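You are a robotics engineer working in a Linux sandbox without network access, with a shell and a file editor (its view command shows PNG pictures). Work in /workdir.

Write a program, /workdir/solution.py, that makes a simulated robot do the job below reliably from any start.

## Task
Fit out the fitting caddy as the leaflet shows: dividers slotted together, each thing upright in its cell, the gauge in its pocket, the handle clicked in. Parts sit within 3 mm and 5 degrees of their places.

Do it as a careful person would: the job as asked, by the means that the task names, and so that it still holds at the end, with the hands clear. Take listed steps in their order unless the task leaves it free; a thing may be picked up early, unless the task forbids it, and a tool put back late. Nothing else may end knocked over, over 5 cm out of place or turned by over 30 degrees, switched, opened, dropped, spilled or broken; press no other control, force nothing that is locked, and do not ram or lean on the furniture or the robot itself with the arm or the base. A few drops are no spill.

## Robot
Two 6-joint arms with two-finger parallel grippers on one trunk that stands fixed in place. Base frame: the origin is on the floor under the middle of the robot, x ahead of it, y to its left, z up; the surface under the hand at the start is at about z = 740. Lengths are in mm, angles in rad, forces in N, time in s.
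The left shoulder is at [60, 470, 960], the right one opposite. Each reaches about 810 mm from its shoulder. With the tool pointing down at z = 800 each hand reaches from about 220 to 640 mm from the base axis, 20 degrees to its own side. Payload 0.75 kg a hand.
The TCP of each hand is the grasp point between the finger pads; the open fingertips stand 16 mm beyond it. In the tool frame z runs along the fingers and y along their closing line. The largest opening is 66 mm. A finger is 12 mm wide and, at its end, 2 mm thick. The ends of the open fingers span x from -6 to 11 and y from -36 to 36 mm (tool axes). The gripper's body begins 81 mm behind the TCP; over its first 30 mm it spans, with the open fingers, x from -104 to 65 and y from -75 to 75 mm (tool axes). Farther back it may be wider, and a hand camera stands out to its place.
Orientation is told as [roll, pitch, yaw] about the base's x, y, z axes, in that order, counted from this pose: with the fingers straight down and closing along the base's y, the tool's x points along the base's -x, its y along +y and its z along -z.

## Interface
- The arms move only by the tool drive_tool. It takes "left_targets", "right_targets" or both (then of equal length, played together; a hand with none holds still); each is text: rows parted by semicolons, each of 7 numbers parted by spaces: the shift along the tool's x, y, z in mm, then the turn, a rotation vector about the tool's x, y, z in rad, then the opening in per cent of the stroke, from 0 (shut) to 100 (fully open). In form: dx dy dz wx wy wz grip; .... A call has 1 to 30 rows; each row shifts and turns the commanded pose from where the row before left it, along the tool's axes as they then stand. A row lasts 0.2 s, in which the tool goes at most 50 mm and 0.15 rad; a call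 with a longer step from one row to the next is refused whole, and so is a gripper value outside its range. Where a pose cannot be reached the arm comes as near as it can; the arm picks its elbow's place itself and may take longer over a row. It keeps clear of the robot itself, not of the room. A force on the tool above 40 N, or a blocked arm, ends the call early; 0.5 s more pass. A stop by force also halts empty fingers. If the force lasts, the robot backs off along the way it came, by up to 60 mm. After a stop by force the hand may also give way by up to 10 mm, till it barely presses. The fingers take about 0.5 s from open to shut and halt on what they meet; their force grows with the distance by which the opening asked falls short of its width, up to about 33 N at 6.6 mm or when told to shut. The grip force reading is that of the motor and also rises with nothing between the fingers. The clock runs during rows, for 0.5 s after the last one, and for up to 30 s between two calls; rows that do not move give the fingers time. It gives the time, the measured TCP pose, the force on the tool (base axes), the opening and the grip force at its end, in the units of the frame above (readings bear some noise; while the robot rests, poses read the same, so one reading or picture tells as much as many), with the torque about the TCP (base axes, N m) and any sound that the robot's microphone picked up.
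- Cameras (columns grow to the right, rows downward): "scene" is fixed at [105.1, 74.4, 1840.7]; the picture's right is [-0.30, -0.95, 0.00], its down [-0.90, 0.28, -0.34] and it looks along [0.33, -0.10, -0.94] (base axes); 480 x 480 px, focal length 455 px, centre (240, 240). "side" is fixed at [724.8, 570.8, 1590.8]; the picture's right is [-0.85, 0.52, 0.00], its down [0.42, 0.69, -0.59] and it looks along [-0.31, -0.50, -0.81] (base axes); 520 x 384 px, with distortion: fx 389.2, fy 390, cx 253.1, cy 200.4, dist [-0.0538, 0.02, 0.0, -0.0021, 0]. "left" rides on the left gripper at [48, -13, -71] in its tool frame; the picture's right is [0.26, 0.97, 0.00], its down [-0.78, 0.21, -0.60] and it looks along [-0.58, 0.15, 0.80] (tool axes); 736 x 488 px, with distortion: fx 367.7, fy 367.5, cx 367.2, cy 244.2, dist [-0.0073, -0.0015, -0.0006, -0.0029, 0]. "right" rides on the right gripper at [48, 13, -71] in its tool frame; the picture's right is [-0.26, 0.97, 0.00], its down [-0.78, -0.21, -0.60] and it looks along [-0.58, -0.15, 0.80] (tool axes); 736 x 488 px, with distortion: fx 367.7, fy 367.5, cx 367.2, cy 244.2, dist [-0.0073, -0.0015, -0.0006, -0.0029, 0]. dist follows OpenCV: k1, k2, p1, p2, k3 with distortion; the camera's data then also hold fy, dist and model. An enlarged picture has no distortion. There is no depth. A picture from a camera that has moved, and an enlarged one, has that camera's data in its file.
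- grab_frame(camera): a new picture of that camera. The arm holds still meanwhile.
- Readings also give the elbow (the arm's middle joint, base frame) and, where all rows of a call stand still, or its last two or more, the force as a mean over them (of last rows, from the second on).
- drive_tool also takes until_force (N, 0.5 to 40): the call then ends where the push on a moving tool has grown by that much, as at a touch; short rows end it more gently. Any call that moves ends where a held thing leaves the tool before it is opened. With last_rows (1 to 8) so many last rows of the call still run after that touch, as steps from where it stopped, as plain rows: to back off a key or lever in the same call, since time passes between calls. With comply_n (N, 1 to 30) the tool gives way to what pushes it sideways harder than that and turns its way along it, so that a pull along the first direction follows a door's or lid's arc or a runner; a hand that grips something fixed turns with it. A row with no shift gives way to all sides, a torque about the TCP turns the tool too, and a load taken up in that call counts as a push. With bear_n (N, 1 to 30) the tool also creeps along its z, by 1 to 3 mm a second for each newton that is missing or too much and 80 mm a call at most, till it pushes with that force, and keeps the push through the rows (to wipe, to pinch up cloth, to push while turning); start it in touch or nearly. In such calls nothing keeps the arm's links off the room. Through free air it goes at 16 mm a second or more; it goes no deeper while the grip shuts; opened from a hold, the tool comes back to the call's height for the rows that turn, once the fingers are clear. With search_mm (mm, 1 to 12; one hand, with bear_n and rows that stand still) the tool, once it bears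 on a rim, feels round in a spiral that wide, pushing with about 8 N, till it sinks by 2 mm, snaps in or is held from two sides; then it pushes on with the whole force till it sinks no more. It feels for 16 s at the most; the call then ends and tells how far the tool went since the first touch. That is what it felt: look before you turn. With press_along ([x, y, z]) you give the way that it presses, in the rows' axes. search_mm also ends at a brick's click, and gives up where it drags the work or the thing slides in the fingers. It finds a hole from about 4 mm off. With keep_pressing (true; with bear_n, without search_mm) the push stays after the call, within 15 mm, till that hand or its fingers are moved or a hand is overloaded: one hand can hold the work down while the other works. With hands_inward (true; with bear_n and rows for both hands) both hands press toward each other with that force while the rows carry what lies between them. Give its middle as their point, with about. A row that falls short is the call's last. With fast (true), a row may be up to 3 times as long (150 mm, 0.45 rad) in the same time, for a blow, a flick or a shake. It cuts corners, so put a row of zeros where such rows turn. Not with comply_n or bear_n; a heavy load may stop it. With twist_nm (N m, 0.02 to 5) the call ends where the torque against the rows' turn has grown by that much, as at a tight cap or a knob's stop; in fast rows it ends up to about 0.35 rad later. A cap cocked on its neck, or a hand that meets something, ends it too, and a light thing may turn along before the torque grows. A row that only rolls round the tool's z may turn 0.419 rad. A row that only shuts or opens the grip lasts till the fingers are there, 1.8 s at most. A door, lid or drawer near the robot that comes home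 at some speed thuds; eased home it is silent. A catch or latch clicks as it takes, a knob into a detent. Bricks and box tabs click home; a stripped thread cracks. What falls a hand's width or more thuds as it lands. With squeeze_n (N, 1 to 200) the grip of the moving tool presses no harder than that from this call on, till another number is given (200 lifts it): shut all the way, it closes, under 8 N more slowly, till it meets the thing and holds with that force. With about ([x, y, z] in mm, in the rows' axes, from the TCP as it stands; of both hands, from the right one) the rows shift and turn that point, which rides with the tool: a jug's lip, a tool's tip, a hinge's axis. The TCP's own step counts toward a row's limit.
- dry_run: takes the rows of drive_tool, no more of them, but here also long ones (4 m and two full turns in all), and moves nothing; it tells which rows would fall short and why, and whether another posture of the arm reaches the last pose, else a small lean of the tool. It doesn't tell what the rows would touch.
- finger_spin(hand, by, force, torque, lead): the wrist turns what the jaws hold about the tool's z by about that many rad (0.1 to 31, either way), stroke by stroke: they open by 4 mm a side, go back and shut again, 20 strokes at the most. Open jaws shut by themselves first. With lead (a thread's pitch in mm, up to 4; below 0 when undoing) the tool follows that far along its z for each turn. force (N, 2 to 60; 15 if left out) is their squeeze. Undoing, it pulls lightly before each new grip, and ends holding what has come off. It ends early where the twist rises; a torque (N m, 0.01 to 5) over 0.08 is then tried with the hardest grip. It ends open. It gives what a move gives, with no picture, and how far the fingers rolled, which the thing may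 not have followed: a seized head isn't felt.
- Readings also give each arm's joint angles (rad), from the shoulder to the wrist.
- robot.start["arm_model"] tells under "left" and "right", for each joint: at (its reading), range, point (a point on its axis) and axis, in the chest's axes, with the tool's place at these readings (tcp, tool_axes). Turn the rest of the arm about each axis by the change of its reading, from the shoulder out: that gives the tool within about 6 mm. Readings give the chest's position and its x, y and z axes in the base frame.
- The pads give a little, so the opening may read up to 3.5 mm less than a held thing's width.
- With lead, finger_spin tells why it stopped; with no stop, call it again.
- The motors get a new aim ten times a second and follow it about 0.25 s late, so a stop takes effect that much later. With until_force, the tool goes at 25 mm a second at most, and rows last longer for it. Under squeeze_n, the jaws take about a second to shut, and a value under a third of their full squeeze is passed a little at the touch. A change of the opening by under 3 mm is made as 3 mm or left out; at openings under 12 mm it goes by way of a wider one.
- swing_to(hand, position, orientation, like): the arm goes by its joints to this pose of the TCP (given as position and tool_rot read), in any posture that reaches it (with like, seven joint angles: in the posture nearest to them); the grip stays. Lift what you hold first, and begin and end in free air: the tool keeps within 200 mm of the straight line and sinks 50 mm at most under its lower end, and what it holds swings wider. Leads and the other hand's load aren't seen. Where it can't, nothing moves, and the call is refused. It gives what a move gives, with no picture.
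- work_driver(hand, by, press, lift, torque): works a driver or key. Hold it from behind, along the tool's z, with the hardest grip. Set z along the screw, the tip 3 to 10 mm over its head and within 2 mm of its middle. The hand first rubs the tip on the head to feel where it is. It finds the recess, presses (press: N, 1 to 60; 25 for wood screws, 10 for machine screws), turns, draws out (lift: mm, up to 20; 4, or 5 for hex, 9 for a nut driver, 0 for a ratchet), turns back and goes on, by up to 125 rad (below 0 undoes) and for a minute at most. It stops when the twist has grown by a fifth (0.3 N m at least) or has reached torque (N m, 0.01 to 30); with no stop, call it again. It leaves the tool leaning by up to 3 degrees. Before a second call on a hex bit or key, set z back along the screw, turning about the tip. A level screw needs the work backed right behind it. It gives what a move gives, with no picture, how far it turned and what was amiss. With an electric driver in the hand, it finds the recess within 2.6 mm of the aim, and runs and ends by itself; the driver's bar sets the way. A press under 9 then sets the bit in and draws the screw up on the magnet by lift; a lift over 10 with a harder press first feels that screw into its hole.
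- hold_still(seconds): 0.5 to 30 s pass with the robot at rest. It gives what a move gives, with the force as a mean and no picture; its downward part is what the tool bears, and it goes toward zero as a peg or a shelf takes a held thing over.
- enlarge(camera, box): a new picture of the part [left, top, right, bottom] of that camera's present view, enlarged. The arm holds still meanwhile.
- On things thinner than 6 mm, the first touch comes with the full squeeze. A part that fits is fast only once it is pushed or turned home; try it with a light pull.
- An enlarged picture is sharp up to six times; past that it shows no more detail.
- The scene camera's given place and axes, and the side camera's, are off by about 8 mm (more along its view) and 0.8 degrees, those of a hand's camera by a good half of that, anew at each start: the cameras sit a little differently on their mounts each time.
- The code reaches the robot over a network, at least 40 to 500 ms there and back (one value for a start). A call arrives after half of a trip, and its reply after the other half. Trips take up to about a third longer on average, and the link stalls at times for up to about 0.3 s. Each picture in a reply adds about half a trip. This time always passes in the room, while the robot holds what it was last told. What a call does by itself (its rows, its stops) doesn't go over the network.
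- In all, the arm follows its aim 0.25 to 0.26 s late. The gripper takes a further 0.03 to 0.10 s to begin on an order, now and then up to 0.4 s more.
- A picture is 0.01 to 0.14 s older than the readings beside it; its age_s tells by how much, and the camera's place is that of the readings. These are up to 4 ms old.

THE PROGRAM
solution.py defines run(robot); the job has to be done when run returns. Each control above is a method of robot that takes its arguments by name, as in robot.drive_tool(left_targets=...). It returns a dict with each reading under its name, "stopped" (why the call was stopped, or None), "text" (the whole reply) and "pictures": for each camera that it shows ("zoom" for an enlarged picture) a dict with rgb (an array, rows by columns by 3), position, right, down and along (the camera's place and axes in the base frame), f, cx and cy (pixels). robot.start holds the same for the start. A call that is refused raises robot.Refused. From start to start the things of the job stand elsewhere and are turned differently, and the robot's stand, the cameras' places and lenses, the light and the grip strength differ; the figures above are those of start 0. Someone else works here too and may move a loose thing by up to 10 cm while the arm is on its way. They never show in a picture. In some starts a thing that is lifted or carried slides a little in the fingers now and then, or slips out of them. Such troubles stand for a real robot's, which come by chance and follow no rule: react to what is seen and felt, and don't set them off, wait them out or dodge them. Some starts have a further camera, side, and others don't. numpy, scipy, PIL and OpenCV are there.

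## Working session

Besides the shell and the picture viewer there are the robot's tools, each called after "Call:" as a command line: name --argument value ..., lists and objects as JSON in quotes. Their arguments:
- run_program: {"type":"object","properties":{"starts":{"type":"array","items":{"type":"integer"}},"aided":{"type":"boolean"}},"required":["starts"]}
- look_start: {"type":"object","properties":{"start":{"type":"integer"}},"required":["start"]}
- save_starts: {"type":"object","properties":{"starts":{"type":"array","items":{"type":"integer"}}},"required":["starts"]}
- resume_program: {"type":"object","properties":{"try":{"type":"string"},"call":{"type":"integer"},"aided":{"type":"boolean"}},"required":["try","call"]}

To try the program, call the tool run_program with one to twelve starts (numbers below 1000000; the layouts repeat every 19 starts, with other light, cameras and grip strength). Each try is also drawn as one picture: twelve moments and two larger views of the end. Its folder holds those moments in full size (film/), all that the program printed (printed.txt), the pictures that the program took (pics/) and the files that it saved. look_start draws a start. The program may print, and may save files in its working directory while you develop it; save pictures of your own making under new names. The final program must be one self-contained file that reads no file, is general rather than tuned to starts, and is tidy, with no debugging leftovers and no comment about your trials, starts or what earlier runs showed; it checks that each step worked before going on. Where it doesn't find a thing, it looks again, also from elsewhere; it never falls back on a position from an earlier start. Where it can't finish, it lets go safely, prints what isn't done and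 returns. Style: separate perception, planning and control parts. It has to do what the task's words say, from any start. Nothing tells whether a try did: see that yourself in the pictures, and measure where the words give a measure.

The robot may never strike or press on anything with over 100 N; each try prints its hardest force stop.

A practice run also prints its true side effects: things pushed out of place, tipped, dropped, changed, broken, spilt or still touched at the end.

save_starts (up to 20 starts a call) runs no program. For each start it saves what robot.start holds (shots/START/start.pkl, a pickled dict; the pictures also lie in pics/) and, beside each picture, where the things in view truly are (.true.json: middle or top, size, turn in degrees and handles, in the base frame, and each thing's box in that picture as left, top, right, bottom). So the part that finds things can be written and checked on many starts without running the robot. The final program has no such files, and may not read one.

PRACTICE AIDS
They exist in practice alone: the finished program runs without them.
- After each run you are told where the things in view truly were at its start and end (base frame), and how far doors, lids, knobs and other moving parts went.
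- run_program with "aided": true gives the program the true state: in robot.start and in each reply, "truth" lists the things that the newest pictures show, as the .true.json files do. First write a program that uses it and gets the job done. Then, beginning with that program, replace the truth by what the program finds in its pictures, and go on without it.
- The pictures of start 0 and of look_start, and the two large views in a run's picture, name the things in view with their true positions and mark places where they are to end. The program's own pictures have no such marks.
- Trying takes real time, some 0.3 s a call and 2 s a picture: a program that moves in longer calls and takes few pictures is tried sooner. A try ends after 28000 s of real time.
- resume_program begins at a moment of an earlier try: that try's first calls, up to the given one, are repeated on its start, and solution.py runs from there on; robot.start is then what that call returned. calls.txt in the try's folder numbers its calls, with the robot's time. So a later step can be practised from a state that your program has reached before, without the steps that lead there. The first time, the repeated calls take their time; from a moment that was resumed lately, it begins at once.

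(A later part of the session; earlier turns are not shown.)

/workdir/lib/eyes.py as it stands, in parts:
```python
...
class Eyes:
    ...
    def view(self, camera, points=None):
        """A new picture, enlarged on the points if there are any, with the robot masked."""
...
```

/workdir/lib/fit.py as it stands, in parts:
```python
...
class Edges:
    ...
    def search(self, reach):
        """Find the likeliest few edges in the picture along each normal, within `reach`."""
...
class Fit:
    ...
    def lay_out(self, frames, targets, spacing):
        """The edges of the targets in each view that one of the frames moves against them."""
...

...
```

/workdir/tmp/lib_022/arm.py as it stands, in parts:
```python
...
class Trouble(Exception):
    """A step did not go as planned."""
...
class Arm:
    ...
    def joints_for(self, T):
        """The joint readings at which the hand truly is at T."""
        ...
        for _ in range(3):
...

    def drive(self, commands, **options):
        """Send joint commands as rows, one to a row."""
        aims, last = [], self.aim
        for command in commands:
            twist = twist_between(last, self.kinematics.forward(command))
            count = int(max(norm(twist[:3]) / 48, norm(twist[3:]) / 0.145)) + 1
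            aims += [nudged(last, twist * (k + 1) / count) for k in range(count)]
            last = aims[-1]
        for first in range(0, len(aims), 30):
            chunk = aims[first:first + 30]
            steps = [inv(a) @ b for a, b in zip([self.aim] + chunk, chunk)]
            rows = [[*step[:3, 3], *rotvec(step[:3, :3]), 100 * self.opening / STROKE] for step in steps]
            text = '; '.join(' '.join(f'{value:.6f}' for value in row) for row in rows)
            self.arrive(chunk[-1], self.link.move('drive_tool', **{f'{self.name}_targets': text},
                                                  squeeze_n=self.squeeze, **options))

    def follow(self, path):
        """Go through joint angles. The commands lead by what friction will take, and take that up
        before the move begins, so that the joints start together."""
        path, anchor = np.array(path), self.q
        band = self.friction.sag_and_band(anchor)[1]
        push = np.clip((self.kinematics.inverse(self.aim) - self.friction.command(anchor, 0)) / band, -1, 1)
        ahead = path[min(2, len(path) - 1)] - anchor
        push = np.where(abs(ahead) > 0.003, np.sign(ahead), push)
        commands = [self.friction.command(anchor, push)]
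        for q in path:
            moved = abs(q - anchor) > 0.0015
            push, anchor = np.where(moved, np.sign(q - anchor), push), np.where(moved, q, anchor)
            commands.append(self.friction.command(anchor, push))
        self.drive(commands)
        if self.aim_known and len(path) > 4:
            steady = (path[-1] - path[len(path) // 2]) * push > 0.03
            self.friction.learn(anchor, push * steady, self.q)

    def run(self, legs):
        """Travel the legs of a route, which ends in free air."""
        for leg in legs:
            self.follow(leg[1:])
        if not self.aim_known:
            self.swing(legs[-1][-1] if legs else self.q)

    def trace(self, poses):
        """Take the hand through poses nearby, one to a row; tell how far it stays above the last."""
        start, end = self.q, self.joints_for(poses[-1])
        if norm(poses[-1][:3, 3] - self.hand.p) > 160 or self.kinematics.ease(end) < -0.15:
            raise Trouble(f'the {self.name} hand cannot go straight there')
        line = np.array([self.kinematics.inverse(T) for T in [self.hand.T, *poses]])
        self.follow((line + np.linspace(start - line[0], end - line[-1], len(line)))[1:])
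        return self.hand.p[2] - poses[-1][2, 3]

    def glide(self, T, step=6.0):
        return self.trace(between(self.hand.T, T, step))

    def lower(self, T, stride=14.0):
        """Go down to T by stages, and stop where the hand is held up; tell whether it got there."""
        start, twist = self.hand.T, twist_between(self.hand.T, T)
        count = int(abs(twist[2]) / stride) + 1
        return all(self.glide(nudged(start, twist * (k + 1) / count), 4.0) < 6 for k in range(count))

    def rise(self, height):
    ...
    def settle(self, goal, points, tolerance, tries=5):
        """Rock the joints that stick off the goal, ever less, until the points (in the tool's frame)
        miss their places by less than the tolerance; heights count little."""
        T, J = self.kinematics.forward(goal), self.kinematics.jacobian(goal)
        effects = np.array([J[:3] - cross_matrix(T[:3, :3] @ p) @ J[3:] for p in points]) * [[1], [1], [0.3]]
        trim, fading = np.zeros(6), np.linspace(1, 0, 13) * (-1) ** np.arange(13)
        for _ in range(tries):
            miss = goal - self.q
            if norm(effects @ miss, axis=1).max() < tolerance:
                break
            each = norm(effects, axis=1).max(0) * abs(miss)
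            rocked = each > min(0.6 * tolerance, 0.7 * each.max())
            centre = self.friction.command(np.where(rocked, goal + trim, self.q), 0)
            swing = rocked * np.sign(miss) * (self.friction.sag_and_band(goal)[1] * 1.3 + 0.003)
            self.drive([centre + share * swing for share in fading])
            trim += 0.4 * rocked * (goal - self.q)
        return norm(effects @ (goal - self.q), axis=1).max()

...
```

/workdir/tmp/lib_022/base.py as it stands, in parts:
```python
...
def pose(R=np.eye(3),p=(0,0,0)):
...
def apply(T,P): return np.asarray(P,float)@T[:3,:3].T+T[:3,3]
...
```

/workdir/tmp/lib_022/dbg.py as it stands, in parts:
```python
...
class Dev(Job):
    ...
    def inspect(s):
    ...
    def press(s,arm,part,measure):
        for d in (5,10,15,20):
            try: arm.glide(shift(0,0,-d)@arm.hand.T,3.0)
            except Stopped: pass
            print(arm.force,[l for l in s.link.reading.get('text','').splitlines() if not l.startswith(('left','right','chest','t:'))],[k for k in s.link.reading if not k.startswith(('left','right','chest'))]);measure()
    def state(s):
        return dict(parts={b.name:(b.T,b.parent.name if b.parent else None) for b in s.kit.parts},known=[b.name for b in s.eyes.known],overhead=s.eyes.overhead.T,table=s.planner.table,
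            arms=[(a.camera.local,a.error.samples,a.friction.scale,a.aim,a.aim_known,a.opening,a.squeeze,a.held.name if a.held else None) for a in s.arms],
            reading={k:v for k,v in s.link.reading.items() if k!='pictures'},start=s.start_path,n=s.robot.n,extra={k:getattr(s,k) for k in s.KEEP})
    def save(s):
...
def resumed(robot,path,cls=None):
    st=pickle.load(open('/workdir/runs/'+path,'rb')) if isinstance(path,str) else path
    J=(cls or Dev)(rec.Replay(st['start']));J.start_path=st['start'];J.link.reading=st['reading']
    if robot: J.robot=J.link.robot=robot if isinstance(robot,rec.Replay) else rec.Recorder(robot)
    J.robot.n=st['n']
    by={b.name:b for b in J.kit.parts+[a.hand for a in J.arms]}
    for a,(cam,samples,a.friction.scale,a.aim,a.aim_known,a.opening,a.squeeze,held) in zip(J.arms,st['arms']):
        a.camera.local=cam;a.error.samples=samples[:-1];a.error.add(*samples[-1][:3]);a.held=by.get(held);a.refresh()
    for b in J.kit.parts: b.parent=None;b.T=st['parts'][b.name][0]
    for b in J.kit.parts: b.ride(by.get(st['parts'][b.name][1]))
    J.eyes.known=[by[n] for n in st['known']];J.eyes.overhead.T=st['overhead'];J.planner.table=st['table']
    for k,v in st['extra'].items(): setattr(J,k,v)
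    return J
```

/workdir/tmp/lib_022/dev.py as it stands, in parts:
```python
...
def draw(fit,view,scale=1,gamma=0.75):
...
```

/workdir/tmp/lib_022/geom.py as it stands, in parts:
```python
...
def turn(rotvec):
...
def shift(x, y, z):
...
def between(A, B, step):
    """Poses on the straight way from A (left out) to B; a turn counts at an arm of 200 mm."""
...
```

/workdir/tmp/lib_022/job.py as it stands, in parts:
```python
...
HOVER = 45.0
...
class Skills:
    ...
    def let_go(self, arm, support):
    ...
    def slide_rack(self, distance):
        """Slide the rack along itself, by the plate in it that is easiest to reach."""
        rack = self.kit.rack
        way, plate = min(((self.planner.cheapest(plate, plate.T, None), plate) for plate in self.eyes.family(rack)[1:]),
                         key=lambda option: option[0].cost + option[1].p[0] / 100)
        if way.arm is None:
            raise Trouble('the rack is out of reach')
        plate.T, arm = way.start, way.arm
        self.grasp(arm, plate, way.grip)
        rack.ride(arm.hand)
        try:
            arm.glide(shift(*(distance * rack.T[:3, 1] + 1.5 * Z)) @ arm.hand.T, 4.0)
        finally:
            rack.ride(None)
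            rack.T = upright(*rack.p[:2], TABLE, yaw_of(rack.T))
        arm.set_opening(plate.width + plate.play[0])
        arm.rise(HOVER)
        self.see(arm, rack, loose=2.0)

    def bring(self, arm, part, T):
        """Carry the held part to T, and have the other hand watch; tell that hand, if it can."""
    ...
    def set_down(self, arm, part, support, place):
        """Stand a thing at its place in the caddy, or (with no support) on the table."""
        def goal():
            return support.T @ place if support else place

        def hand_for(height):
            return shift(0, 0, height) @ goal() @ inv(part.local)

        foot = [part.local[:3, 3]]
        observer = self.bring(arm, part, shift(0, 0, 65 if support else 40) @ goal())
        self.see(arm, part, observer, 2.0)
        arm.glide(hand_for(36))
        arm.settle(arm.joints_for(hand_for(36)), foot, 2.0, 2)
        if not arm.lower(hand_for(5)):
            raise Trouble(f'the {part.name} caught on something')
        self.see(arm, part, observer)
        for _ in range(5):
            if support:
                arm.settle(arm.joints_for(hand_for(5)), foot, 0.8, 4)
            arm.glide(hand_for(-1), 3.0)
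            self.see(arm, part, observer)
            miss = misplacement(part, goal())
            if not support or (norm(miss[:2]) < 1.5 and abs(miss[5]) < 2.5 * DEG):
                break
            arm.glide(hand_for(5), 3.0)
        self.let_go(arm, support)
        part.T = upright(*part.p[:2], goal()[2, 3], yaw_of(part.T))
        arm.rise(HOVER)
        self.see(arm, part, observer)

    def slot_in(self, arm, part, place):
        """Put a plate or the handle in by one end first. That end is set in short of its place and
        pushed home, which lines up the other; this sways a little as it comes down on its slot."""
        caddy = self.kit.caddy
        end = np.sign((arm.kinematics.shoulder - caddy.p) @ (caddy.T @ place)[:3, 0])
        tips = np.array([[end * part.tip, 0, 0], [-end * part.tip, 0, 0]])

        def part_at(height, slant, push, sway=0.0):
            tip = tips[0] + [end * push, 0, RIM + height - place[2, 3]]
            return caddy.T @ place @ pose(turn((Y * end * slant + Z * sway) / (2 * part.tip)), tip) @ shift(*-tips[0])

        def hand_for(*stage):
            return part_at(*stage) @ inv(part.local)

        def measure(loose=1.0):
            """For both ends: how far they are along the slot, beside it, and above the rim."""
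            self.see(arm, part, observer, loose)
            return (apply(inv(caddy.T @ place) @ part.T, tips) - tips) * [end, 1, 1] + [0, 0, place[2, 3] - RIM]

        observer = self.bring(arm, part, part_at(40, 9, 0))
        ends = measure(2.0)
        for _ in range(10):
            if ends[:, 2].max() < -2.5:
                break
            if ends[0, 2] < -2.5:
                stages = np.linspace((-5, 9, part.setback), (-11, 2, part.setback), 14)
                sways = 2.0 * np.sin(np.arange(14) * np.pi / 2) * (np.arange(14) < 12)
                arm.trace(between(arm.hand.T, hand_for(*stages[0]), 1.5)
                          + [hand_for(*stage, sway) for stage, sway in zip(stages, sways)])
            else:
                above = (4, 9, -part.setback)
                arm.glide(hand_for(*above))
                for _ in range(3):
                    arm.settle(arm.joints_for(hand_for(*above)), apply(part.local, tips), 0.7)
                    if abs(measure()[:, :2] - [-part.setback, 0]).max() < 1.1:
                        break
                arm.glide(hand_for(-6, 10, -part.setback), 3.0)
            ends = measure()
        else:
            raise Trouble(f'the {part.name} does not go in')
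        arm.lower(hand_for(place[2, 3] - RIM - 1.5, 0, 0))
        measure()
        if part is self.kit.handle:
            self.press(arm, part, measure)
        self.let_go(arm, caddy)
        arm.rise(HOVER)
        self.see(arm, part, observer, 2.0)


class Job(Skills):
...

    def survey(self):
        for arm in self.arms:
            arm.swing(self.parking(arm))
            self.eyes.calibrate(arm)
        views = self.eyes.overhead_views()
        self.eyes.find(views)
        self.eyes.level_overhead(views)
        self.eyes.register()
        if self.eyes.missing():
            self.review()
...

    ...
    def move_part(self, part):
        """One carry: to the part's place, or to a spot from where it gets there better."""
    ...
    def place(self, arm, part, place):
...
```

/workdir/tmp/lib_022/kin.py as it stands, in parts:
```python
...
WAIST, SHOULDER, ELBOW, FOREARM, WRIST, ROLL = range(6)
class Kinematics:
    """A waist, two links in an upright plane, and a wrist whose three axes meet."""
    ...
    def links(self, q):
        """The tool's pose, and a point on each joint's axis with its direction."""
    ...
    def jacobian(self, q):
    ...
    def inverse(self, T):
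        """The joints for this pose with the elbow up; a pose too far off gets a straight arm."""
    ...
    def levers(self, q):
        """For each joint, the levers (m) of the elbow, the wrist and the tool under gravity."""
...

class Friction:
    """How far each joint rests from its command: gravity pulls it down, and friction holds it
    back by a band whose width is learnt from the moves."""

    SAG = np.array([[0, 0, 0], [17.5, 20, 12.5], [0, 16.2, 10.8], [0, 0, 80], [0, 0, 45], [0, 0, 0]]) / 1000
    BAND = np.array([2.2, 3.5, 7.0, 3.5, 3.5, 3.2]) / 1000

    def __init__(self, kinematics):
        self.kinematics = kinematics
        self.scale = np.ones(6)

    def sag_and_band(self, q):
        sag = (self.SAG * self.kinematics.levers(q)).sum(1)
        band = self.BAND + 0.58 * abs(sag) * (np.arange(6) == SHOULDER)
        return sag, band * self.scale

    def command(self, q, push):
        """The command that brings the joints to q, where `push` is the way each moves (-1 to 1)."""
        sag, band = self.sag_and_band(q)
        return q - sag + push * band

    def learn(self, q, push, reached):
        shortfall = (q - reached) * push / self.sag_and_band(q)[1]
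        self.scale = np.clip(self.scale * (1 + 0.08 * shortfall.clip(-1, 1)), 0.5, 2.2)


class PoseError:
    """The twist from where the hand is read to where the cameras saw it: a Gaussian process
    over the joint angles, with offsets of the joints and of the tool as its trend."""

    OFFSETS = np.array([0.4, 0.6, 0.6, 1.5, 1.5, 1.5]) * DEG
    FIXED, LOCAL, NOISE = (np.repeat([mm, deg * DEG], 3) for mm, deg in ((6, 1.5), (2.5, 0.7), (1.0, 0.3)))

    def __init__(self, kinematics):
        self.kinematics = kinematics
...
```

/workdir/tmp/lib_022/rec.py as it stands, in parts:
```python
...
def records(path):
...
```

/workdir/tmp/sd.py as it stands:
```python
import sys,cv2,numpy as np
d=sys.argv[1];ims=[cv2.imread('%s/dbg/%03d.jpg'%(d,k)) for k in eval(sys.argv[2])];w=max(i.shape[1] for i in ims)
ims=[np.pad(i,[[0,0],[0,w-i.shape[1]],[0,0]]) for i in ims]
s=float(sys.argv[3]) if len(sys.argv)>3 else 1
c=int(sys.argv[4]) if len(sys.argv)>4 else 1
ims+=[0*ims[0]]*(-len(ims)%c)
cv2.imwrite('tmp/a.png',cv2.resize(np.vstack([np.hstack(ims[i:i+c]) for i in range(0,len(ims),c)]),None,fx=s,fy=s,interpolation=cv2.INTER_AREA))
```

```bash
cd /workdir; ls runs; cat > tmp/fric.py <<'E'
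import sys;sys.path[:0]=['/workdir/lib','/workdir/tmp']
from dbg import *
def moves(paths):
    """per arm: list of (cmd path joints, q before, q after, gap, force)"""
    out={'left':[],'right':[]};aim={};last={};kin={}
    for path,n0,n1 in paths:
      for i,(n,k,r) in enumerate(rec.records(path)):
        if n=='start':
            if not kin: kin={h:Kinematics(r['arm_model'][h],r['chest position']) for h in out}
            continue
        if i+n0>n1: break
        if isinstance(r,str) or 'left_position' not in r: continue
        for h in out:
            rd=pose(Rotation.from_euler('xyz',r[h+'_tool_rot']).as_matrix()@DOWN,r[h+'_position']);q=kin[h].inverse(rd)
            if n=='swing_to' and k['hand']==h: aim[h]=pose(Rotation.from_euler('xyz',k['orientation']).as_matrix()@DOWN,k['position'])
            if n=='drive_tool' and h+'_targets' in k and aim.get(h) is not None:
                T=aim[h];cs=[kin[h].inverse(T)]
                for row in k[h+'_targets'].split(';'):
                    v=np.array(row.split(),float);T=T@pose(turn(v[3:6]),v[:3]);cs.append(kin[h].inverse(T))
                aim[h]=T
                if r['stopped']: aim[h]=None
                else: out[h].append(dict(c=np.array(cs),q0=last[h],q=q,gap=r[h+'_finger_gap'],grip=v[6],z=rd[2,3],n=i+n0,F=r[h+'_ft_force']))
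            last[h]=q
    return out,kin
if __name__=='__main__':
    D={}
    for s in (19,22,25): D[s]=moves([(f'runs/017_start{s}/rec.pkl',0,9999)])
    D[0]=moves([('runs/020_start0/rec.pkl',0,54),('runs/021_start0/rec.pkl',54,368),('runs/022_start0/rec.pkl',368,9999)])
    pickle.dump(D,open('tmp/fric.pkl','wb'));print({s:{h:len(v) for h,v in d[0].items()} for s,d in D.items()})
E
export OMP_NUM_THREADS=1; python tmp/fric.py
```

```text
002_start1
003_start5
004_start5
005_start18
006_start18
007_start19
008_start20
008_start21
008_start22
008_start23
008_start24
008_start25
008_start26
008_start27
008_start28
009_start29
009_start30
009_start31
009_start32
009_start33
009_start34
009_start35
009_start36
009_start37
010_start31
011_start19
012_start19
013_start19
014_start19
014_start22
014_start31
015_start19
015_start22
015_start31
016_start22
017_start19
017_start22
017_start25
018_start0
019_start0
020_start0
021_start0
022_start0
023_start0
{19: {'left': 100, 'right': 4}, 22: {'left': 91, 'right': 2}, 25: {'left': 81, 'right': 4}, 0: {'left': 330, 'right': 394}}
```

```bash
cd /workdir; cat > tmp/fric2.py <<'E'
from fric import *
from scipy.optimize import least_squares
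D=pickle.load(open('/workdir/tmp/fric.pkl','rb'))
def lev(k,q):
    T,points,axes=k.links(q);W=np.array([points[ELBOW],points[WRIST],T[:3,3]])
    L=np.einsum('jwk,jk->jw',np.cross(W-points[:,None],-Z),axes)/1000;L[ELBOW:,0]=0
    return np.c_[L,axes@np.cross(T[:3,0],-Z)*.1,axes@np.cross(T[:3,1],-Z)*.1]
sets={}
for s,(o,kin) in D.items():
  for h,ms in o.items():
    ms=[m for m in ms if abs(m['c']-m['c'][0]).max()>.002]
    if len(ms)>30:
        n=32;C=np.array([np.vstack([m['c'][[0]*(n-len(m['c']))],m['c']]) for m in ms])*1000
        sets[s,h]=dict(C=C,q0=np.array([m['q0'] for m in ms])*1000,q=np.array([m['q'] for m in ms])*1000,L=np.array([lev(kin[h],m['q']) for m in ms]),J=np.array([kin[h].jacobian(m['q'])[:3] for m in ms])/1000,ms=ms,kin=kin[h])
def pred(S,j,sag,band):
    q=S['q0'][:,j].copy()
    for t in range(S['C'].shape[1]): c=S['C'][:,t,j]+sag;q=np.clip(q,c-band,c+band)
    return q
def fit(Ss,j,cols,const=False,load=True):
    def res(x):
        out=[]
        for S in Ss:
            sag=S['L'][:,j][:,cols]@x[3:]+x[2]*const;out.append(pred(S,j,sag,abs(x[0])+x[1]*abs(sag)*load)-S['q'][:,j])
        return np.r_[np.concatenate(out),x*.01]
    x0=np.r_[Friction.BAND[j]*1000,.58*(j==1),0,np.r_[Friction.SAG[j]*1000,0,0][cols]]
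    r=least_squares(res,x0,loss='soft_l1',f_scale=2);return r.x,r.fun[:-len(x0)]
rs=lambda r:1.48*np.median(abs(r))
if __name__=='__main__':
  for j,cols in enumerate([[],[0,1,2,3],[1,2,3],[2,3,4],[2,3,4],[3,4]]):
    print('joint',j)
    for key,S in sets.items():
        sag=S['L'][:,j,:3]@Friction.SAG[j]*1000;r0=pred(S,j,sag,Friction.BAND[j]*1000+.58*abs(sag)*(j==1))-S['q'][:,j]
        x,r=fit([S],j,cols,load=j in(1,2));print('  ',key,len(r),'old %.1f mean %.1f new %.1f'%(rs(r0),np.median(r0),rs(r)),x.round(1))
    x,r=fit(list(sets.values()),j,cols,load=j in(1,2));print('   all %.1f'%rs(r),x.round(2))
E
export OMP_NUM_THREADS=1; cd tmp; python fric2.py
```

```text
joint 0
   (19, 'left') 89 old 1.3 mean 0.3 new 1.2 [2.5 0.  0. ]
   (22, 'left') 80 old 1.3 mean 0.2 new 1.3 [2.3 0.  0. ]
   (25, 'left') 68 old 1.4 mean -0.2 new 1.5 [2.4 0.  0. ]
   (0, 'left') 319 old 1.8 mean -0.3 new 1.8 [3.2 0.  0. ]
   (0, 'right') 370 old 1.2 mean -0.1 new 1.2 [2.5 0.  0. ]
   all 1.4 [2.42 0.   0.  ]
joint 1
   (19, 'left') 89 old 5.4 mean -3.6 new 1.9 [  3.2   0.5  -0.    7.3 -10.7  56.6  36.5]
   (22, 'left') 80 old 4.8 mean -2.6 new 2.5 [  9.5   0.3  -0.   85.7 -47.3  59.2  67.7]
   (25, 'left') 68 old 2.2 mean 0.6 new 2.0 [  0.1   0.7  -0.  -87.6  87.6  -9.2 -33.3]
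   (0, 'left') 319 old 5.9 mean -2.3 new 4.6 [  0.    0.8   0.   -2.   33.1  12.1 -16.3]
   (0, 'right') 370 old 4.0 mean -0.6 new 3.8 [ 6.   0.5  0.  25.  -3.1 33.8 -2.6]
   all 4.2 [-0.04  0.68 -0.   -0.25 25.67 18.97  5.84]
joint 2
   (19, 'left') 89 old 6.5 mean 4.0 new 4.9 [ -2.9   1.3  -0.   36.5 -31.9 -43.9]
   (22, 'left') 80 old 8.9 mean 4.3 new 7.2 [  0.1   2.6   0.    9.2  -1.6 -15.1]
   (25, 'left') 68 old 4.6 mean -2.2 new 3.6 [  3.2   0.4  -0.  -71.3 104.4 -13.4]
   (0, 'left') 319 old 7.5 mean 3.3 new 5.4 [  5.2   0.    0.  -58.1  83.3  53. ]
   (0, 'right') 370 old 5.8 mean 1.8 new 5.1 [  5.5   0.1  -0.   49.4 -26.7  13.3]
   all 6.0 [ 7.54 -0.25  0.   13.95  5.9   8.56]
joint 3
   (19, 'left') 89 old 2.8 mean 0.7 new 2.3 [ 3.3  0.   0.  34.1 -7.6 -5.7]
   (22, 'left') 80 old 2.0 mean -0.3 new 1.7 [ 2.7 -0.   0.  95.4  4.5  8. ]
   (25, 'left') 68 old 3.3 mean -0.1 new 2.5 [ 2.8 -0.  -0.  15.6  5.6 21.3]
   (0, 'left') 319 old 4.5 mean 2.2 new 4.2 [  0.7  -0.   -0.  106.7 -14.1 -44.6]
   (0, 'right') 370 old 3.4 mean 1.0 new 2.8 [  3.3  -0.    0.  -16.  -26.6  20.1]
   all 3.3 [ 3.27 -0.   -0.   80.02 -0.05 -0.02]
joint 4
   (19, 'left') 89 old 4.8 mean -1.7 new 4.4 [  2.9   0.    0.  145.5   9.9  16.7]
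   (22, 'left') 80 old 8.2 mean -1.9 new 6.6 [  0.3   0.   -0.  383.   36.6 -17.9]
   (25, 'left') 68 old 5.2 mean 2.0 new 4.1 [  1.7   0.    0.  -97.1  21.1  -4.9]
   (0, 'left') 319 old 5.7 mean -1.8 new 5.0 [  3.3   0.   -0.   -1.1 -22.3   9.8]
   (0, 'right') 370 old 5.4 mean -3.1 new 4.4 [  3.8   0.    0.   34.9 -35.5  -4.9]
   all 5.0 [  3.72   0.     0.    23.97 -29.14   0.1 ]
joint 5
   (19, 'left') 89 old 3.8 mean 0.7 new 4.0 [ 3.3 -0.  -0.   0.2 -4.1]
   (22, 'left') 80 old 3.5 mean 0.8 new 2.7 [   4.2   -0.    -0.  -120.9 -109.7]
   (25, 'left') 68 old 4.0 mean -0.2 new 2.9 [   3.5    0.    -0.  -622.7  263.7]
   (0, 'left') 319 old 5.2 mean -0.7 new 4.8 [   3.4   -0.     0.  -226.9   -3.4]
   (0, 'right') 370 old 4.2 mean -0.8 new 4.1 [  2.4  -0.    0.  -44.2 -68.7]
   all 4.2 [   3.14    0.      0.   -107.3   -29.89]
```

```bash
cd /workdir; cat > tmp/fric3.py <<'E'
from fric2 import *
from scipy.optimize import minimize
def play(q,C,sag,band):
    d=np.zeros(6);on=np.zeros(6)
    for c in C:
        c=c+sag;up=q<c-band;dn=q>c+band;q=np.clip(q,c-band,c+band);d=np.where(up,1,np.where(dn,-1,d));on=np.maximum(on,up|dn)
    return q,d,on
B0=Friction.BAND*1000
def runkf(S,P,ret=False):
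    # state: local bias, local band, global bias, global band
    sb,sw,gb,gw,ell,noise=P;x=np.zeros((6,4));V=np.array([sb,sw,gb,gw]).T**2;Cv=V[:,:,None]*np.eye(4);E=[];last=S['q'][0]
    for C,q0,q,L in zip(S['C'],S['q0'],S['q'],S['L']):
        a=np.exp(-abs(q-last)/1000/ell);last=q;A=np.c_[a,a,np.ones((6,2))]
        x*=A;Cv=Cv*A[:,:,None]*A[:,None]+(V*(1-A**2))[:,:,None]*np.eye(4)
        sag=(L[:,:3]*Friction.SAG).sum(1)*1000;band=B0+.58*abs(sag)*(np.arange(6)==1)
        p,d,on=play(q0,C,sag+x[:,0]+x[:,2],np.maximum(band+x[:,1]+x[:,3],.5));e=q-p;E.append(e)
        H=np.c_[on,-d,on,-d];PH=np.einsum('jab,jb->ja',Cv,H);s=(PH*H).sum(1)+noise**2;s=s*np.maximum(1,abs(e)/np.sqrt(s)/1.5)
        x+=PH*(e/s)[:,None];Cv=Cv-PH[:,:,None]*PH[:,None]/s[:,None,None]
    return np.array(E),x
def report(P):
    for key,S in sets.items():
        E,x=runkf(S,P);small=(abs(S['q']-S['q0']).max(1)<120)&(abs(np.diff(S['C'],axis=1)).sum(1).max(1)<1.6*abs(S['C'][:,-1]-S['C'][:,0]).max(1)+30)
        t=np.einsum('nij,nj->ni',S['J'],E);print(key,small.sum(),(1.48*np.median(abs(E[small]),0)).round(1),'xy med %.2f p90 %.2f'%tuple(np.percentile(norm(t[small,:2],axis=1),[50,90])),'bias',x[:,2].round(1),'band',x[:,3].round(1))
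o=np.ones(6)
if __name__=='__main__':
  report([0*o,0*o,0*o,0*o,o,3*o]);print()
  report([0*o,0*o,3*o,2*o,o,3*o]);print()
  grid=[(sb,sw,ell) for sb in(0,1.5,3,5) for sw in(0,1.5,3) for ell in(.05,.2,.8)]
  R=np.array([np.mean(np.sqrt(1+np.vstack([runkf(S,[sb*o,sw*o,2.5*o,1.5*o,ell*o,2.5*o])[0] for S in sets.values()])**2/4),0) for sb,sw,ell in grid])
  best=np.array(grid)[R.argmin(0)];print(best,R.min(0),R[0])
  report([best[:,0],best[:,1],2.5*o,1.5*o,best[:,2],2.5*o])
E
export OMP_NUM_THREADS=1; cd tmp; time python fric3.py
```

```text
(19, 'left') 49 [1.6 5.  7.  3.  4.6 4.4] xy med 1.22 p90 2.08 bias [0. 0. 0. 0. 0. 0.] band [0. 0. 0. 0. 0. 0.]
(22, 'left') 40 [1.4 5.6 6.9 2.  7.8 3.2] xy med 1.16 p90 2.51 bias [0. 0. 0. 0. 0. 0.] band [0. 0. 0. 0. 0. 0.]
(25, 'left') 41 [1.1 2.6 6.3 3.6 6.2 3.7] xy med 0.98 p90 2.23 bias [0. 0. 0. 0. 0. 0.] band [0. 0. 0. 0. 0. 0.]
(0, 'left') 89 [1.6 3.4 6.4 4.4 5.9 5.5] xy med 1.11 p90 2.02 bias [0. 0. 0. 0. 0. 0.] band [0. 0. 0. 0. 0. 0.]
(0, 'right') 169 [0.8 4.5 5.5 3.4 5.5 3.7] xy med 1.02 p90 1.96 bias [0. 0. 0. 0. 0. 0.] band [0. 0. 0. 0. 0. 0.]

(19, 'left') 49 [1.5 3.2 6.7 3.7 4.6 5.4] xy med 1.19 p90 2.21 bias [-0.3  3.3 -3.8 -0.6  1.4 -0.6] band [ 0.4 -0.1 -0.6 -0.7 -0.4 -0.4]
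(22, 'left') 40 [1.5 4.5 7.3 1.8 7.8 3. ] xy med 1.09 p90 2.28 bias [-0.3  2.8 -3.2  0.4  1.3 -0.5] band [ 0.3 -0.1  0.6 -0.6 -2.   0.9]
(25, 'left') 41 [1.5 2.6 4.6 3.5 5.2 3.7] xy med 0.91 p90 2.12 bias [ 0.5 -0.3  2.6  0.4 -1.6 -0.8] band [ 0.8  0.  -0.5 -0.7 -0.8  0.7]
(0, 'left') 89 [1.8 3.9 8.2 5.  6.3 4.9] xy med 1.18 p90 2.97 bias [ 1.2  1.9 -1.5 -2.6  1.6  0.2] band [ 0.6 -0.  -2.6 -0.3 -0.4  1.3]
(0, 'right') 169 [0.7 5.1 4.9 3.3 4.6 3.1] xy med 0.91 p90 1.73 bias [ 0.4  1.  -2.2 -2.2  3.1  1.4] band [-0.1  0.4 -0.5 -0.4  0.   0.4]

[[5.  3.  0.2]
 [5.  0.  0.8]
 [5.  0.  0.8]
 [3.  1.5 0.8]
 [3.  0.  0.8]
 [3.  1.5 0.8]] [1.42 1.74 2.43 1.58 2.26 2.1 ] [1.52 2.19 2.99 1.94 2.42 2.27]
(19, 'left') 49 [1.3 2.9 4.2 3.1 5.  5.2] xy med 0.85 p90 2.16 bias [-0.2  1.5 -1.9 -0.2  0.7 -0.3] band [ 0.1 -0.4 -0.3  0.1 -0.5 -0.5]
(22, 'left') 40 [0.8 3.4 5.1 1.6 6.2 2.8] xy med 0.79 p90 1.83 bias [-0.1  1.1 -2.   0.2  1.3  0. ] band [ 0.1 -0.   0.7 -0.1 -1.1  0.6]
(25, 'left') 41 [1.8 2.9 5.3 3.3 5.7 3.4] xy med 1.03 p90 2.15 bias [ 0.3 -0.1  1.2  0.2 -0.6 -0.6] band [ 0.3  0.  -0.9 -0.5 -0.9  0.1]
(0, 'left') 89 [1.7 2.8 4.6 3.8 4.7 5.2] xy med 0.97 p90 1.98 bias [ 3.1  5.2 -7.1 -1.9  2.9  0.7] band [ 1.  -0.2 -0.9 -0.6 -0.9  0.7]
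(0, 'right') 169 [0.6 3.  4.6 2.  4.2 3.1] xy med 0.70 p90 1.46 bias [ 0.5  0.1 -1.3 -0.7  3.1  0.4] band [-0.2  0.4 -1.2 -1.   0.4 -1. ]
real	0m11.628s
user	0m11.579s
sys	0m0.044s
```

```bash
cd /workdir/tmp; cat > fric4.py <<'E'
from fric3 import *
def simple(S,g,clip,ell,B=B0,c0=0):
    b=np.zeros(6);E=[];last=S['q'][0]
    for C,q0,q,L in zip(S['C'],S['q0'],S['q'],S['L']):
        b*=np.exp(-abs(q-last)/1000/ell);last=q
        sag=(L[:,:3]*Friction.SAG).sum(1)*1000;band=B+.58*abs(sag)*(np.arange(6)==1)
        p,d,on=play(q0,C,sag+b+c0,band);e=q-p;E.append(e);b+=g*np.clip(e,-clip,clip)*on
    return np.array(E)
def ev(*a):
    T=[]
    for S in sets.values():
        E=simple(S,*a);small=(abs(S['q']-S['q0']).max(1)<150)&(abs(np.diff(S['C'],axis=1)).sum(1).max(1)<1.6*abs(S['C'][:,-1]-S['C'][:,0]).max(1)+30)
        T.append(np.c_[norm(np.einsum('nij,nj->ni',S['J'],E)[:,:2],axis=1),small])
    T=np.vstack(T);return np.r_[np.percentile(T[T[:,1]>0,0],[50,90]),np.percentile(T[T[:,1]==0,0],[50,90])].round(2)
print(0,ev(0,6,1))
for g in(.2,.35,.5,.7):
  for clip in(5,10):
    for ell in(.3,1.5): print(g,clip,ell,ev(g,clip,ell))
for B in([2.5,3.5,7,3.2,3.2,3.2],[2.5,3.5,6,3,3,3.2],[2.2,2.5,6,3,3,3.2]):print(B,ev(.4,8,.5,np.array(B)),ev(.4,8,.5,np.array(B),np.array([0,2,-2,-1,1.5,0])))
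E
export OMP_NUM_THREADS=1; time python fric4.py
```

```text
0 [1.05 2.07 1.35 2.6 ]
0.2 5 0.3 [0.89 1.77 1.13 2.43]
0.2 5 1.5 [0.86 1.68 1.06 2.41]
0.2 10 0.3 [0.85 1.73 1.07 2.43]
0.2 10 1.5 [0.84 1.66 1.05 2.36]
0.35 5 0.3 [0.84 1.72 1.09 2.46]
0.35 5 1.5 [0.84 1.73 1.08 2.4 ]
0.35 10 0.3 [0.83 1.72 1.07 2.44]
0.35 10 1.5 [0.83 1.74 1.06 2.35]
0.5 5 0.3 [0.84 1.78 1.09 2.45]
0.5 5 1.5 [0.84 1.78 1.08 2.35]
0.5 10 0.3 [0.83 1.77 1.09 2.51]
0.5 10 1.5 [0.83 1.83 1.06 2.37]
0.7 5 0.3 [0.86 1.83 1.13 2.53]
0.7 5 1.5 [0.87 1.89 1.14 2.35]
0.7 10 0.3 [0.87 1.84 1.14 2.61]
0.7 10 1.5 [0.87 1.93 1.15 2.38]
[2.5, 3.5, 7, 3.2, 3.2, 3.2] [0.82 1.76 1.07 2.43] [0.84 1.74 1.07 2.38]
[2.5, 3.5, 6, 3, 3, 3.2] [0.79 1.71 1.05 2.45] [0.8  1.68 1.05 2.38]
[2.2, 2.5, 6, 3, 3, 3.2] [0.78 1.75 1.07 2.41] [0.78 1.68 1.05 2.34]
real	0m5.935s
user	0m5.885s
sys	0m0.048s
```

```bash
cd /workdir; cat > tmp/ed.py <<'E'
def sub(path,*pairs):
    s=open('/workdir/lib/'+path).read()
    for a,b in zip(pairs[::2],pairs[1::2]):
        assert s.count(a)==1,(path,a,s.count(a))
        s=s.replace(a,b)
    open('/workdir/lib/'+path,'w').write(s)
def span(path,a,b,new):
    s=open('/workdir/lib/'+path).read();assert s.count(a)==1,(a,s.count(a));i=s.index(a);j=s.index(b,i+1) if b else len(s)
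    open('/workdir/lib/'+path,'w').write(s[:i]+new+s[j:])
E
cd tmp; python - <<'E'
from ed import *
span('kin.py','class Friction:','class PoseError:','''class Friction:
    """How far each joint rests from its command: gravity pulls it down, and friction holds it
    back by a band. What this leaves unexplained in the latest moves is kept as a bias."""

    SAG = np.array([[0, 0, 0], [17.5, 20, 12.5], [0, 16.2, 10.8], [0, 0, 80], [0, 0, 45], [0, 0, 0]]) / 1000
    BAND = np.array([2.4, 3.0, 6.0, 3.0, 3.0, 3.2]) / 1000

    def __init__(self, kinematics):
        self.kinematics = kinematics
        self.bias = np.zeros(6)

    def sag_and_band(self, q):
        sag = (self.SAG * self.kinematics.levers(q)).sum(1)
        return sag + self.bias, self.BAND + 0.58 * abs(sag) * (np.arange(6) == SHOULDER)

    def command(self, q, push):
        """The command that brings the joints to q, where `push` is the way each moves (-1 to 1)."""
        sag, band = self.sag_and_band(q)
        return q - sag + push * band

    def learn(self, start, commands, reached):
        self.bias *= np.exp(-abs(reached - start))
        sag, band = self.sag_and_band(reached)
        q, moved = start, False
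        for command in commands:
            moved = moved | (abs(command + sag - q) > band)
            q = np.clip(q, command + sag - band, command + sag + band)
        self.bias += 0.3 * moved * np.clip(reached - q, -0.008, 0.008)


''')
sub('arm.py',
'''    def drive(self, commands, **options):
        """Send joint commands as rows, one to a row."""
        aims, last = [], self.aim
''','''    def drive(self, commands, free=False, **options):
        """Send joint commands as rows, one to a row; `free` if the hand will touch nothing."""
        aims, last, start = [], self.aim, self.q
''',
'''squeeze_n=self.squeeze, **options))

    def follow(self, path):''','''squeeze_n=self.squeeze, **options))
        if free and self.aim_known:
            self.friction.learn(start, commands, self.q)

    def follow(self, path, free):''',
'''        self.drive(commands)
        if self.aim_known and len(path) > 4:
            steady = (path[-1] - path[len(path) // 2]) * push > 0.03
            self.friction.learn(anchor, push * steady, self.q)
''','''        self.drive(commands, free)
''',
'self.follow(leg[1:])','self.follow(leg[1:], True)',
'def trace(self, poses):','def trace(self, poses, free=False):',
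'len(line)))[1:])','len(line)))[1:], free)',
'''    def glide(self, T, step=6.0):
        return self.trace(between(self.hand.T, T, step))
''','''    def glide(self, T, step=6.0, free=True):
        return self.trace(between(self.hand.T, T, step), free)
''',
'def lower(self, T, stride=14.0):','def lower(self, T, free=True, stride=14.0):',
'/ count), 4.0) < 6','/ count), 4.0, free) < 6',
'trim, fading = np.zeros(6), np.linspace','fading = np.linspace',
'goal + trim, self.q','goal, self.q',
'''for share in fading])
            trim += 0.4 * rocked * (goal - self.q)
''','''for share in fading], True)
''')
sub('job.py','+ 1.5 * Z)) @ arm.hand.T, 4.0)','+ 1.5 * Z)) @ arm.hand.T, 4.0, False)',
'arm.glide(hand_for(-1), 3.0)','arm.glide(hand_for(-1), 3.0, False)')
span('job.py','    def slot_in(self','    def survey(self)','''    def slot_in(self, arm, part, place):
        """Put a plate or the handle in by one end first. That end gropes for its slot short of its
        place and is pushed home, which lines up the other; this sways a little as it comes down."""
        caddy = self.kit.caddy
        end = np.sign((arm.kinematics.shoulder - caddy.p) @ (caddy.T @ place)[:3, 0])
        tips = np.array([[end * part.tip, 0, 0], [-end * part.tip, 0, 0]])

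        def part_at(height, slant, along, aside=0.0, sway=0.0):
            tip = tips[0] + [end * along, aside, RIM + height - place[2, 3]]
            return caddy.T @ place @ pose(turn((Y * end * slant + Z * sway) / (2 * part.tip)), tip) @ shift(*-tips[0])

        def hand_for(*stage):
            return part_at(*stage) @ inv(part.local)

        def measure(loose=1.0):
            """For both ends: how far they are along the slot, beside it, and above the rim."""
            self.see(arm, part, observer, loose)
            return (apply(inv(caddy.T @ place) @ part.T, tips) - tips) * [end, 1, 1] + [0, 0, place[2, 3] - RIM]

        def move_through(stages):
            arm.trace(between(arm.hand.T, hand_for(*stages[0]), 1.5) + [hand_for(*stage) for stage in stages[1:]])

        observer = self.bring(arm, part, part_at(40, 9, 0))
        ends = measure(2.0)
        for _ in range(10):
            if ends[:, 2].max() < -2.5:
                break
            if ends[0, 2] < -2.5:
                sways = 2.0 * np.sin(np.arange(14) * np.pi / 2) * (np.arange(14) < 12)
                move_through(np.c_[np.linspace((-5, 9, part.setback, 0), (-11, 2, part.setback, 0), 14), sways])
            else:
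                above = (4, 9, -part.setback)
                arm.glide(hand_for(*above))
                for _ in range(3):
                    arm.settle(arm.joints_for(hand_for(*above)), apply(part.local, tips), 0.7)
                    if abs(measure()[:, :2] - [-part.setback, 0]).max() < 1.1:
                        break
                stages = np.linspace((0, 9, -part.setback, 0), (-6, 10, -part.setback, 0), 22)
                phase = np.arange(18) * 2 * np.pi / 4.5
                stages[2:20, 2:] += np.c_[np.cos(phase), np.sin(phase)] * np.linspace(0.3, 1, 18)[:, None] * part.groping
                move_through(stages)
            ends = measure()
        else:
            raise Trouble(f'the {part.name} does not go in')
        arm.lower(hand_for(place[2, 3] - RIM - 1.5, 0, 0), False)
        measure()
        if part is self.kit.handle:
            self.press(arm, part, measure)
        self.let_go(arm, caddy)
        arm.rise(HOVER)
        self.see(arm, part, observer, 2.0)


class Job(Skills):
    def __init__(self, robot):
        super().__init__(robot)
        self.rack_drawn = 0.0

''')
sub('dbg.py','a.friction.scale,a.aim,a.aim_known,a.opening,a.squeeze,a.held.name','a.friction.bias,a.aim,a.aim_known,a.opening,a.squeeze,a.held.name',
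'(cam,samples,a.friction.scale,a.aim','(cam,samples,bias,a.aim','a.camera.local=cam;','a.friction.bias=bias*(abs(bias).max()<.1);a.camera.local=cam;',
'arm.hand.T,3.0)','arm.hand.T,3.0,False)')
E
cd ..; cat > solution.py <<'E'
import sys;sys.path.insert(0,'/workdir/lib')
from dbg import *
def run(robot):
    J=resumed(robot,'023_start0/state_31.pkl');K=J.kit
    see=J.see
    def see2(arm,part,observer=None,loose=1.0):
        see(arm,part,observer,loose)
        if observer and arm.held:
            f=J.eyes.fit;ims=[]
            for s in(-1,1):
                p=apply(part.T,[s*part.tip,0,0]);v=J.eyes.view(observer.name,p+np.array([[22,22,10],[-22,-22,-10],[22,-22,0],[-22,22,0]]))
                g=Fit([v],[K.caddy,part],f.bodies,{v:np.eye(6)});g.lay_out([v],[K.caddy,part],7)
                for e in g.edges: e.search(5)
                ims.append(cv2.resize(draw(g,v),(736,488)))
            cv2.imwrite('dbg/%03d.jpg'%(J.k+500),np.hstack(ims))
    J.see=see2
    try:
        for part in(K.gauge,K.handle): J.move_part(part);J.save()
        J.inspect()
    except BaseException: traceback.print_exc(file=sys.stdout)
    print('\n'*1200)
E
```

```text
(no output)
```

Call:
resume_program --try "023_start0" --call 31

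```text
start 0: the program ran to its end; ended at 241 s after 139 calls; force stops 0; side effects: none; picture: runs/024_start0/film.png
truly, at the start (base frame, mm): fitting caddy middle [378.0, -10.0, 758.0], turned -90.0 degrees; long divider middle [398.0, 337.0, 760.0], turned -93.0 degrees; long divider middle [523.0, 330.0, 760.0], turned -93.0 degrees; short divider middle [356.0, 340.0, 760.0], turned -93.0 degrees; short divider middle [440.0, 335.0, 760.0], turned -93.0 degrees; short divider middle [482.0, 332.0, 760.0], turned -93.0 degrees; hem gauge middle [314.0, 342.0, 762.0], turned -93.0 degrees; thread reel middle [357.0, -408.0, 767.0], turned -155.0 degrees; thread reel middle [566.0, -157.0, 767.0], turned -180.0 degrees; thread reel middle [590.0, -393.0, 767.0], turned -130.0 degrees; thread reel middle [293.0, -206.0, 767.0], turned -24.0 degrees; thread reel middle [597.0, -239.0, 767.0], turned -169.0 degrees; thread reel middle [587.0, -326.0, 767.0], turned -128.0 degrees; needle case middle [431.0, -409.0, 768.0], turned -86.0 degrees; button pot middle [450.0, -325.0, 764.0], turned -141.0 degrees; pincushion middle [344.0, -333.0, 765.0], turned 90.0 degrees
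truly, at the end (base frame, mm): fitting caddy middle [383.0, -16.0, 758.0], turned -90.0 degrees; long divider middle [398.0, 337.0, 760.0], turned -93.0 degrees; long divider middle [523.0, 330.0, 760.0], turned -93.0 degrees; short divider middle [356.0, 340.0, 760.0], turned -93.0 degrees; short divider middle [440.0, 335.0, 760.0], turned -93.0 degrees; short divider middle [482.0, 332.0, 760.0], turned -93.0 degrees; hem gauge middle [295.0, -16.0, 778.0], turned -90.0 degrees; thread reel middle [357.0, -408.0, 767.0], turned -155.0 degrees; thread reel middle [566.0, -157.0, 767.0], turned -180.0 degrees; thread reel middle [590.0, -393.0, 767.0], turned -130.0 degrees; thread reel middle [293.0, -206.0, 767.0], turned -24.0 degrees; thread reel middle [597.0, -239.0, 767.0], turned -169.0 degrees; thread reel middle [587.0, -326.0, 767.0], turned -128.0 degrees; needle case middle [431.0, -409.0, 768.0], turned -86.0 degrees; button pot middle [450.0, -325.0, 764.0], turned -141.0 degrees; pincushion middle [344.0, -333.0, 765.0], turned 90.0 degrees
 -0.1 -4.2 -1.5 -0.3  0.5] [-0.3 -1.  25.5  0.1 -2.4 -0.6]
  #17 c131 see27 sup 0.55/0.51 all 0.53/0.48 gap 19.7 sl [-2.6 -0.  -3.9 -1.7 -0.7  0.4] [ 0.1  0.2 17.2  0.3 -0.9 -0. ]
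  #18 c137 see27 sup 0.50/0.52 all 0.55/0.48 gap 19.7 sl [-2.8  0.1 -3.7 -1.7 -0.2  0.5] [ 1.6  1.4  6.3  0.4 -0.1  0.1]
[-0.7  1.9 13.4] [] ['stopped', 'text', 't', 'pictures']
  #19 c142 see27 sup 0.50/0.50 all 0.55/0.47 gap 20.0 sl [-2.9  0.1 -3.8 -1.6  0.1  0.5] [ 1.7  1.6  6.1  0.5 -0.   0.1]
[-2.2  4.9 15.6] [] ['stopped', 'text', 't', 'pictures']
  #20 c147 see27 sup 0.51/0.47 all 0.54/0.47 gap 19.7 sl [-2.8  0.  -4.  -1.2  0.8  0.5] [ 1.7  1.9  5.9  0.5 -0.   0.1]
[ 0.  -0.4 12.1] [] ['stopped', 'text', 't', 'pictures']
  #21 c152 see27 sup 0.48/0.46 all 0.53/0.48 gap 18.0 sl [-3.5  0.2 -8.8 -1.1  1.3  0.4] [ 2.5  2.4  5.7  1.2 -0.5  0. ]
[-4.4  7.6 20.3] ['heard: snap'] ['stopped', 'text', 't', 'heard', 'pictures']
  #22 c157 see27 sup 0.44/0.41 all 0.46/0.47 gap 17.7 sl [-3.5  0.3 -9.3 -0.4  2.3  0.5] [ 3.3  3.5  4.5  1.6 -1.1 -0. ]
  #23 c163 see27 sup 0.51/0.46 all 0.55/0.47 [ 2.4  2.6  5.   1.4 -0.8  0.1]
  saved at call 163
INSPECT #24 c170  caddy 0.56
   gauge            0.63   97 [ 0.5 -0.  -0.9 -0.2 -0.4 -0.1] 
   handle           0.58  210 [ 0.9  2.5  5.4  1.2 -0.5 -0.2] NOT IN PLACE
```

```bash
cd /workdir; head -40 runs/024_start0/printed.txt; python tmp/sd.py runs/024_start0 "[504,505,513,514,515,522]" 1
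```

```text
gauge left direct cost 1.1 lean 0 x 0 cpu 1 t 40
  #1 c34 see27 sup 0.40 all 0.61 [-354.6   25.4  -16.     0.1    0.    -3.7]
  #2 c38 see27 sup 0.53 all 0.65 [-355.1   25.1  -16.     0.2    0.    -3.8]
  #3 c45 see27 sup 0.52/0.36 all 0.45/0.48 gap 1.7 sl [ 3.5 -0.1 -0.7  0.3  0.3 -0.2] [-0.2 -2.4 56.9 -0.4 -3.2  0.3]
  #4 c50 see27 sup 0.43/0.42 all 0.39/0.50 gap 1.7 sl [ 3.6 -0.1 -0.9  0.4  0.2 -0.2] [ 2.9  0.2 21.5 -0.1 -3.7 -0.2]
  #5 c57 see27 sup 0.42/0.44 all 0.39/0.50 gap 1.7 sl [ 3.6 -0.1 -1.1  0.4  0.1 -0.2] [ 3.1  0.1 21.9  0.  -3.4  0. ]
  #6 c62 see27 sup 0.48/0.41 all 0.40/0.49 gap 1.7 sl [ 0.5 -0.3 -1.3  1.4  1.2 -0.5] [ 6.5 -0.3 12.8 -1.1 -2.8  0.5]
  #7 c67 see27 sup 0.58/0.38 all 0.46/0.49 gap 1.7 sl [ 0.3 -0.3 -1.5  1.4  0.8 -0.7] [-1.  -1.   5.8  0.1 -1.5  0.1]
  #8 c72 see27 sup 0.58/0.39 all 0.40/0.49 gap 1.7 sl [ 0.3 -0.1 -1.   1.4  1.  -0.6] [ 0.4 -0.1  0.5 -0.  -0.3  0.4]
  #9 c78 see27 sup 0.57/0.24 all 0.50/0.48 [ 0.8  0.4 -2.  -1.  -0.5  0. ]
  saved at call 78
handle left direct cost 1.4 lean 26 x 0 cpu 7 t 103
  #10 c82 see27 sup 0.61 all 0.59 [-32.3 148.7  -1.   -0.1   0.    6.4]
  #11 c86 see27 sup 0.59 all 0.57 [-32.6 148.7  -1.   -0.3   0.    6.4]
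  #12 c93 see27 sup 0.53/0.52 all 0.55/0.45 gap 20.0 sl [-2.3 -0.  -3.8 -0.9  0.3  0.1] [ 1.3 -1.9 73.1  0.9 -1.6 -0.2]
  #13 c103 see27 sup 0.55/0.62 all 0.53/0.48 gap 20.0 sl [-2.1 -0.1 -4.2 -1.1  0.1  0.3] [ 0.5  0.5 38.   0.4 -2.5 -0.4]
  #14 c112 see27 sup 0.58/0.60 all 0.53/0.48 gap 20.0 sl [-1.9 -0.  -4.1 -1.3 -0.   0.3] [ 0.4  1.1 38.3  0.4 -2.3 -0.2]
  #15 c121 see27 sup 0.57/0.62 all 0.54/0.48 gap 20.0 sl [-2.  -0.  -4.1 -1.3  0.   0.3] [ 0.3  0.8 38.6  0.3 -2.2 -0.2]
  #16 c126 see27 sup 0.50/0.57 all 0.53/0.48 gap 19.7 sl [-2.2 -0.1 -4.2 -1.5 -0.3  0.5] [-0.3 -1.  25.5  0.1 -2.4 -0.6]
  #17 c131 see27 sup 0.55/0.51 all 0.53/0.48 gap 19.7 sl [-2.6 -0.  -3.9 -1.7 -0.7  0.4] [ 0.1  0.2 17.2  0.3 -0.9 -0. ]
  #18 c137 see27 sup 0.50/0.52 all 0.55/0.48 gap 19.7 sl [-2.8  0.1 -3.7 -1.7 -0.2  0.5] [ 1.6  1.4  6.3  0.4 -0.1  0.1]
[-0.7  1.9 13.4] [] ['stopped', 'text', 't', 'pictures']
  #19 c142 see27 sup 0.50/0.50 all 0.55/0.47 gap 20.0 sl [-2.9  0.1 -3.8 -1.6  0.1  0.5] [ 1.7  1.6  6.1  0.5 -0.   0.1]
[-2.2  4.9 15.6] [] ['stopped', 'text', 't', 'pictures']
  #20 c147 see27 sup 0.51/0.47 all 0.54/0.47 gap 19.7 sl [-2.8  0.  -4.  -1.2  0.8  0.5] [ 1.7  1.9  5.9  0.5 -0.   0.1]
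[ 0.  -0.4 12.1] [] ['stopped', 'text', 't', 'pictures']
  #21 c152 see27 sup 0.48/0.46 all 0.53/0.48 gap 18.0 sl [-3.5  0.2 -8.8 -1.1  1.3  0.4] [ 2.5  2.4  5.7  1.2 -0.5  0. ]
[-4.4  7.6 20.3] ['heard: snap'] ['stopped', 'text', 't', 'heard', 'pictures']
  #22 c157 see27 sup 0.44/0.41 all 0.46/0.47 gap 17.7 sl [-3.5  0.3 -9.3 -0.4  2.3  0.5] [ 3.3  3.5  4.5  1.6 -1.1 -0. ]
  #23 c163 see27 sup 0.51/0.46 all 0.55/0.47 [ 2.4  2.6  5.   1.4 -0.8  0.1]
  saved at call 163
INSPECT #24 c170  caddy 0.56
   gauge            0.63   97 [ 0.5 -0.  -0.9 -0.2 -0.4 -0.1] 
   handle           0.58  210 [ 0.9  2.5  5.4  1.2 -0.5 -0.2] NOT IN PLACE
```

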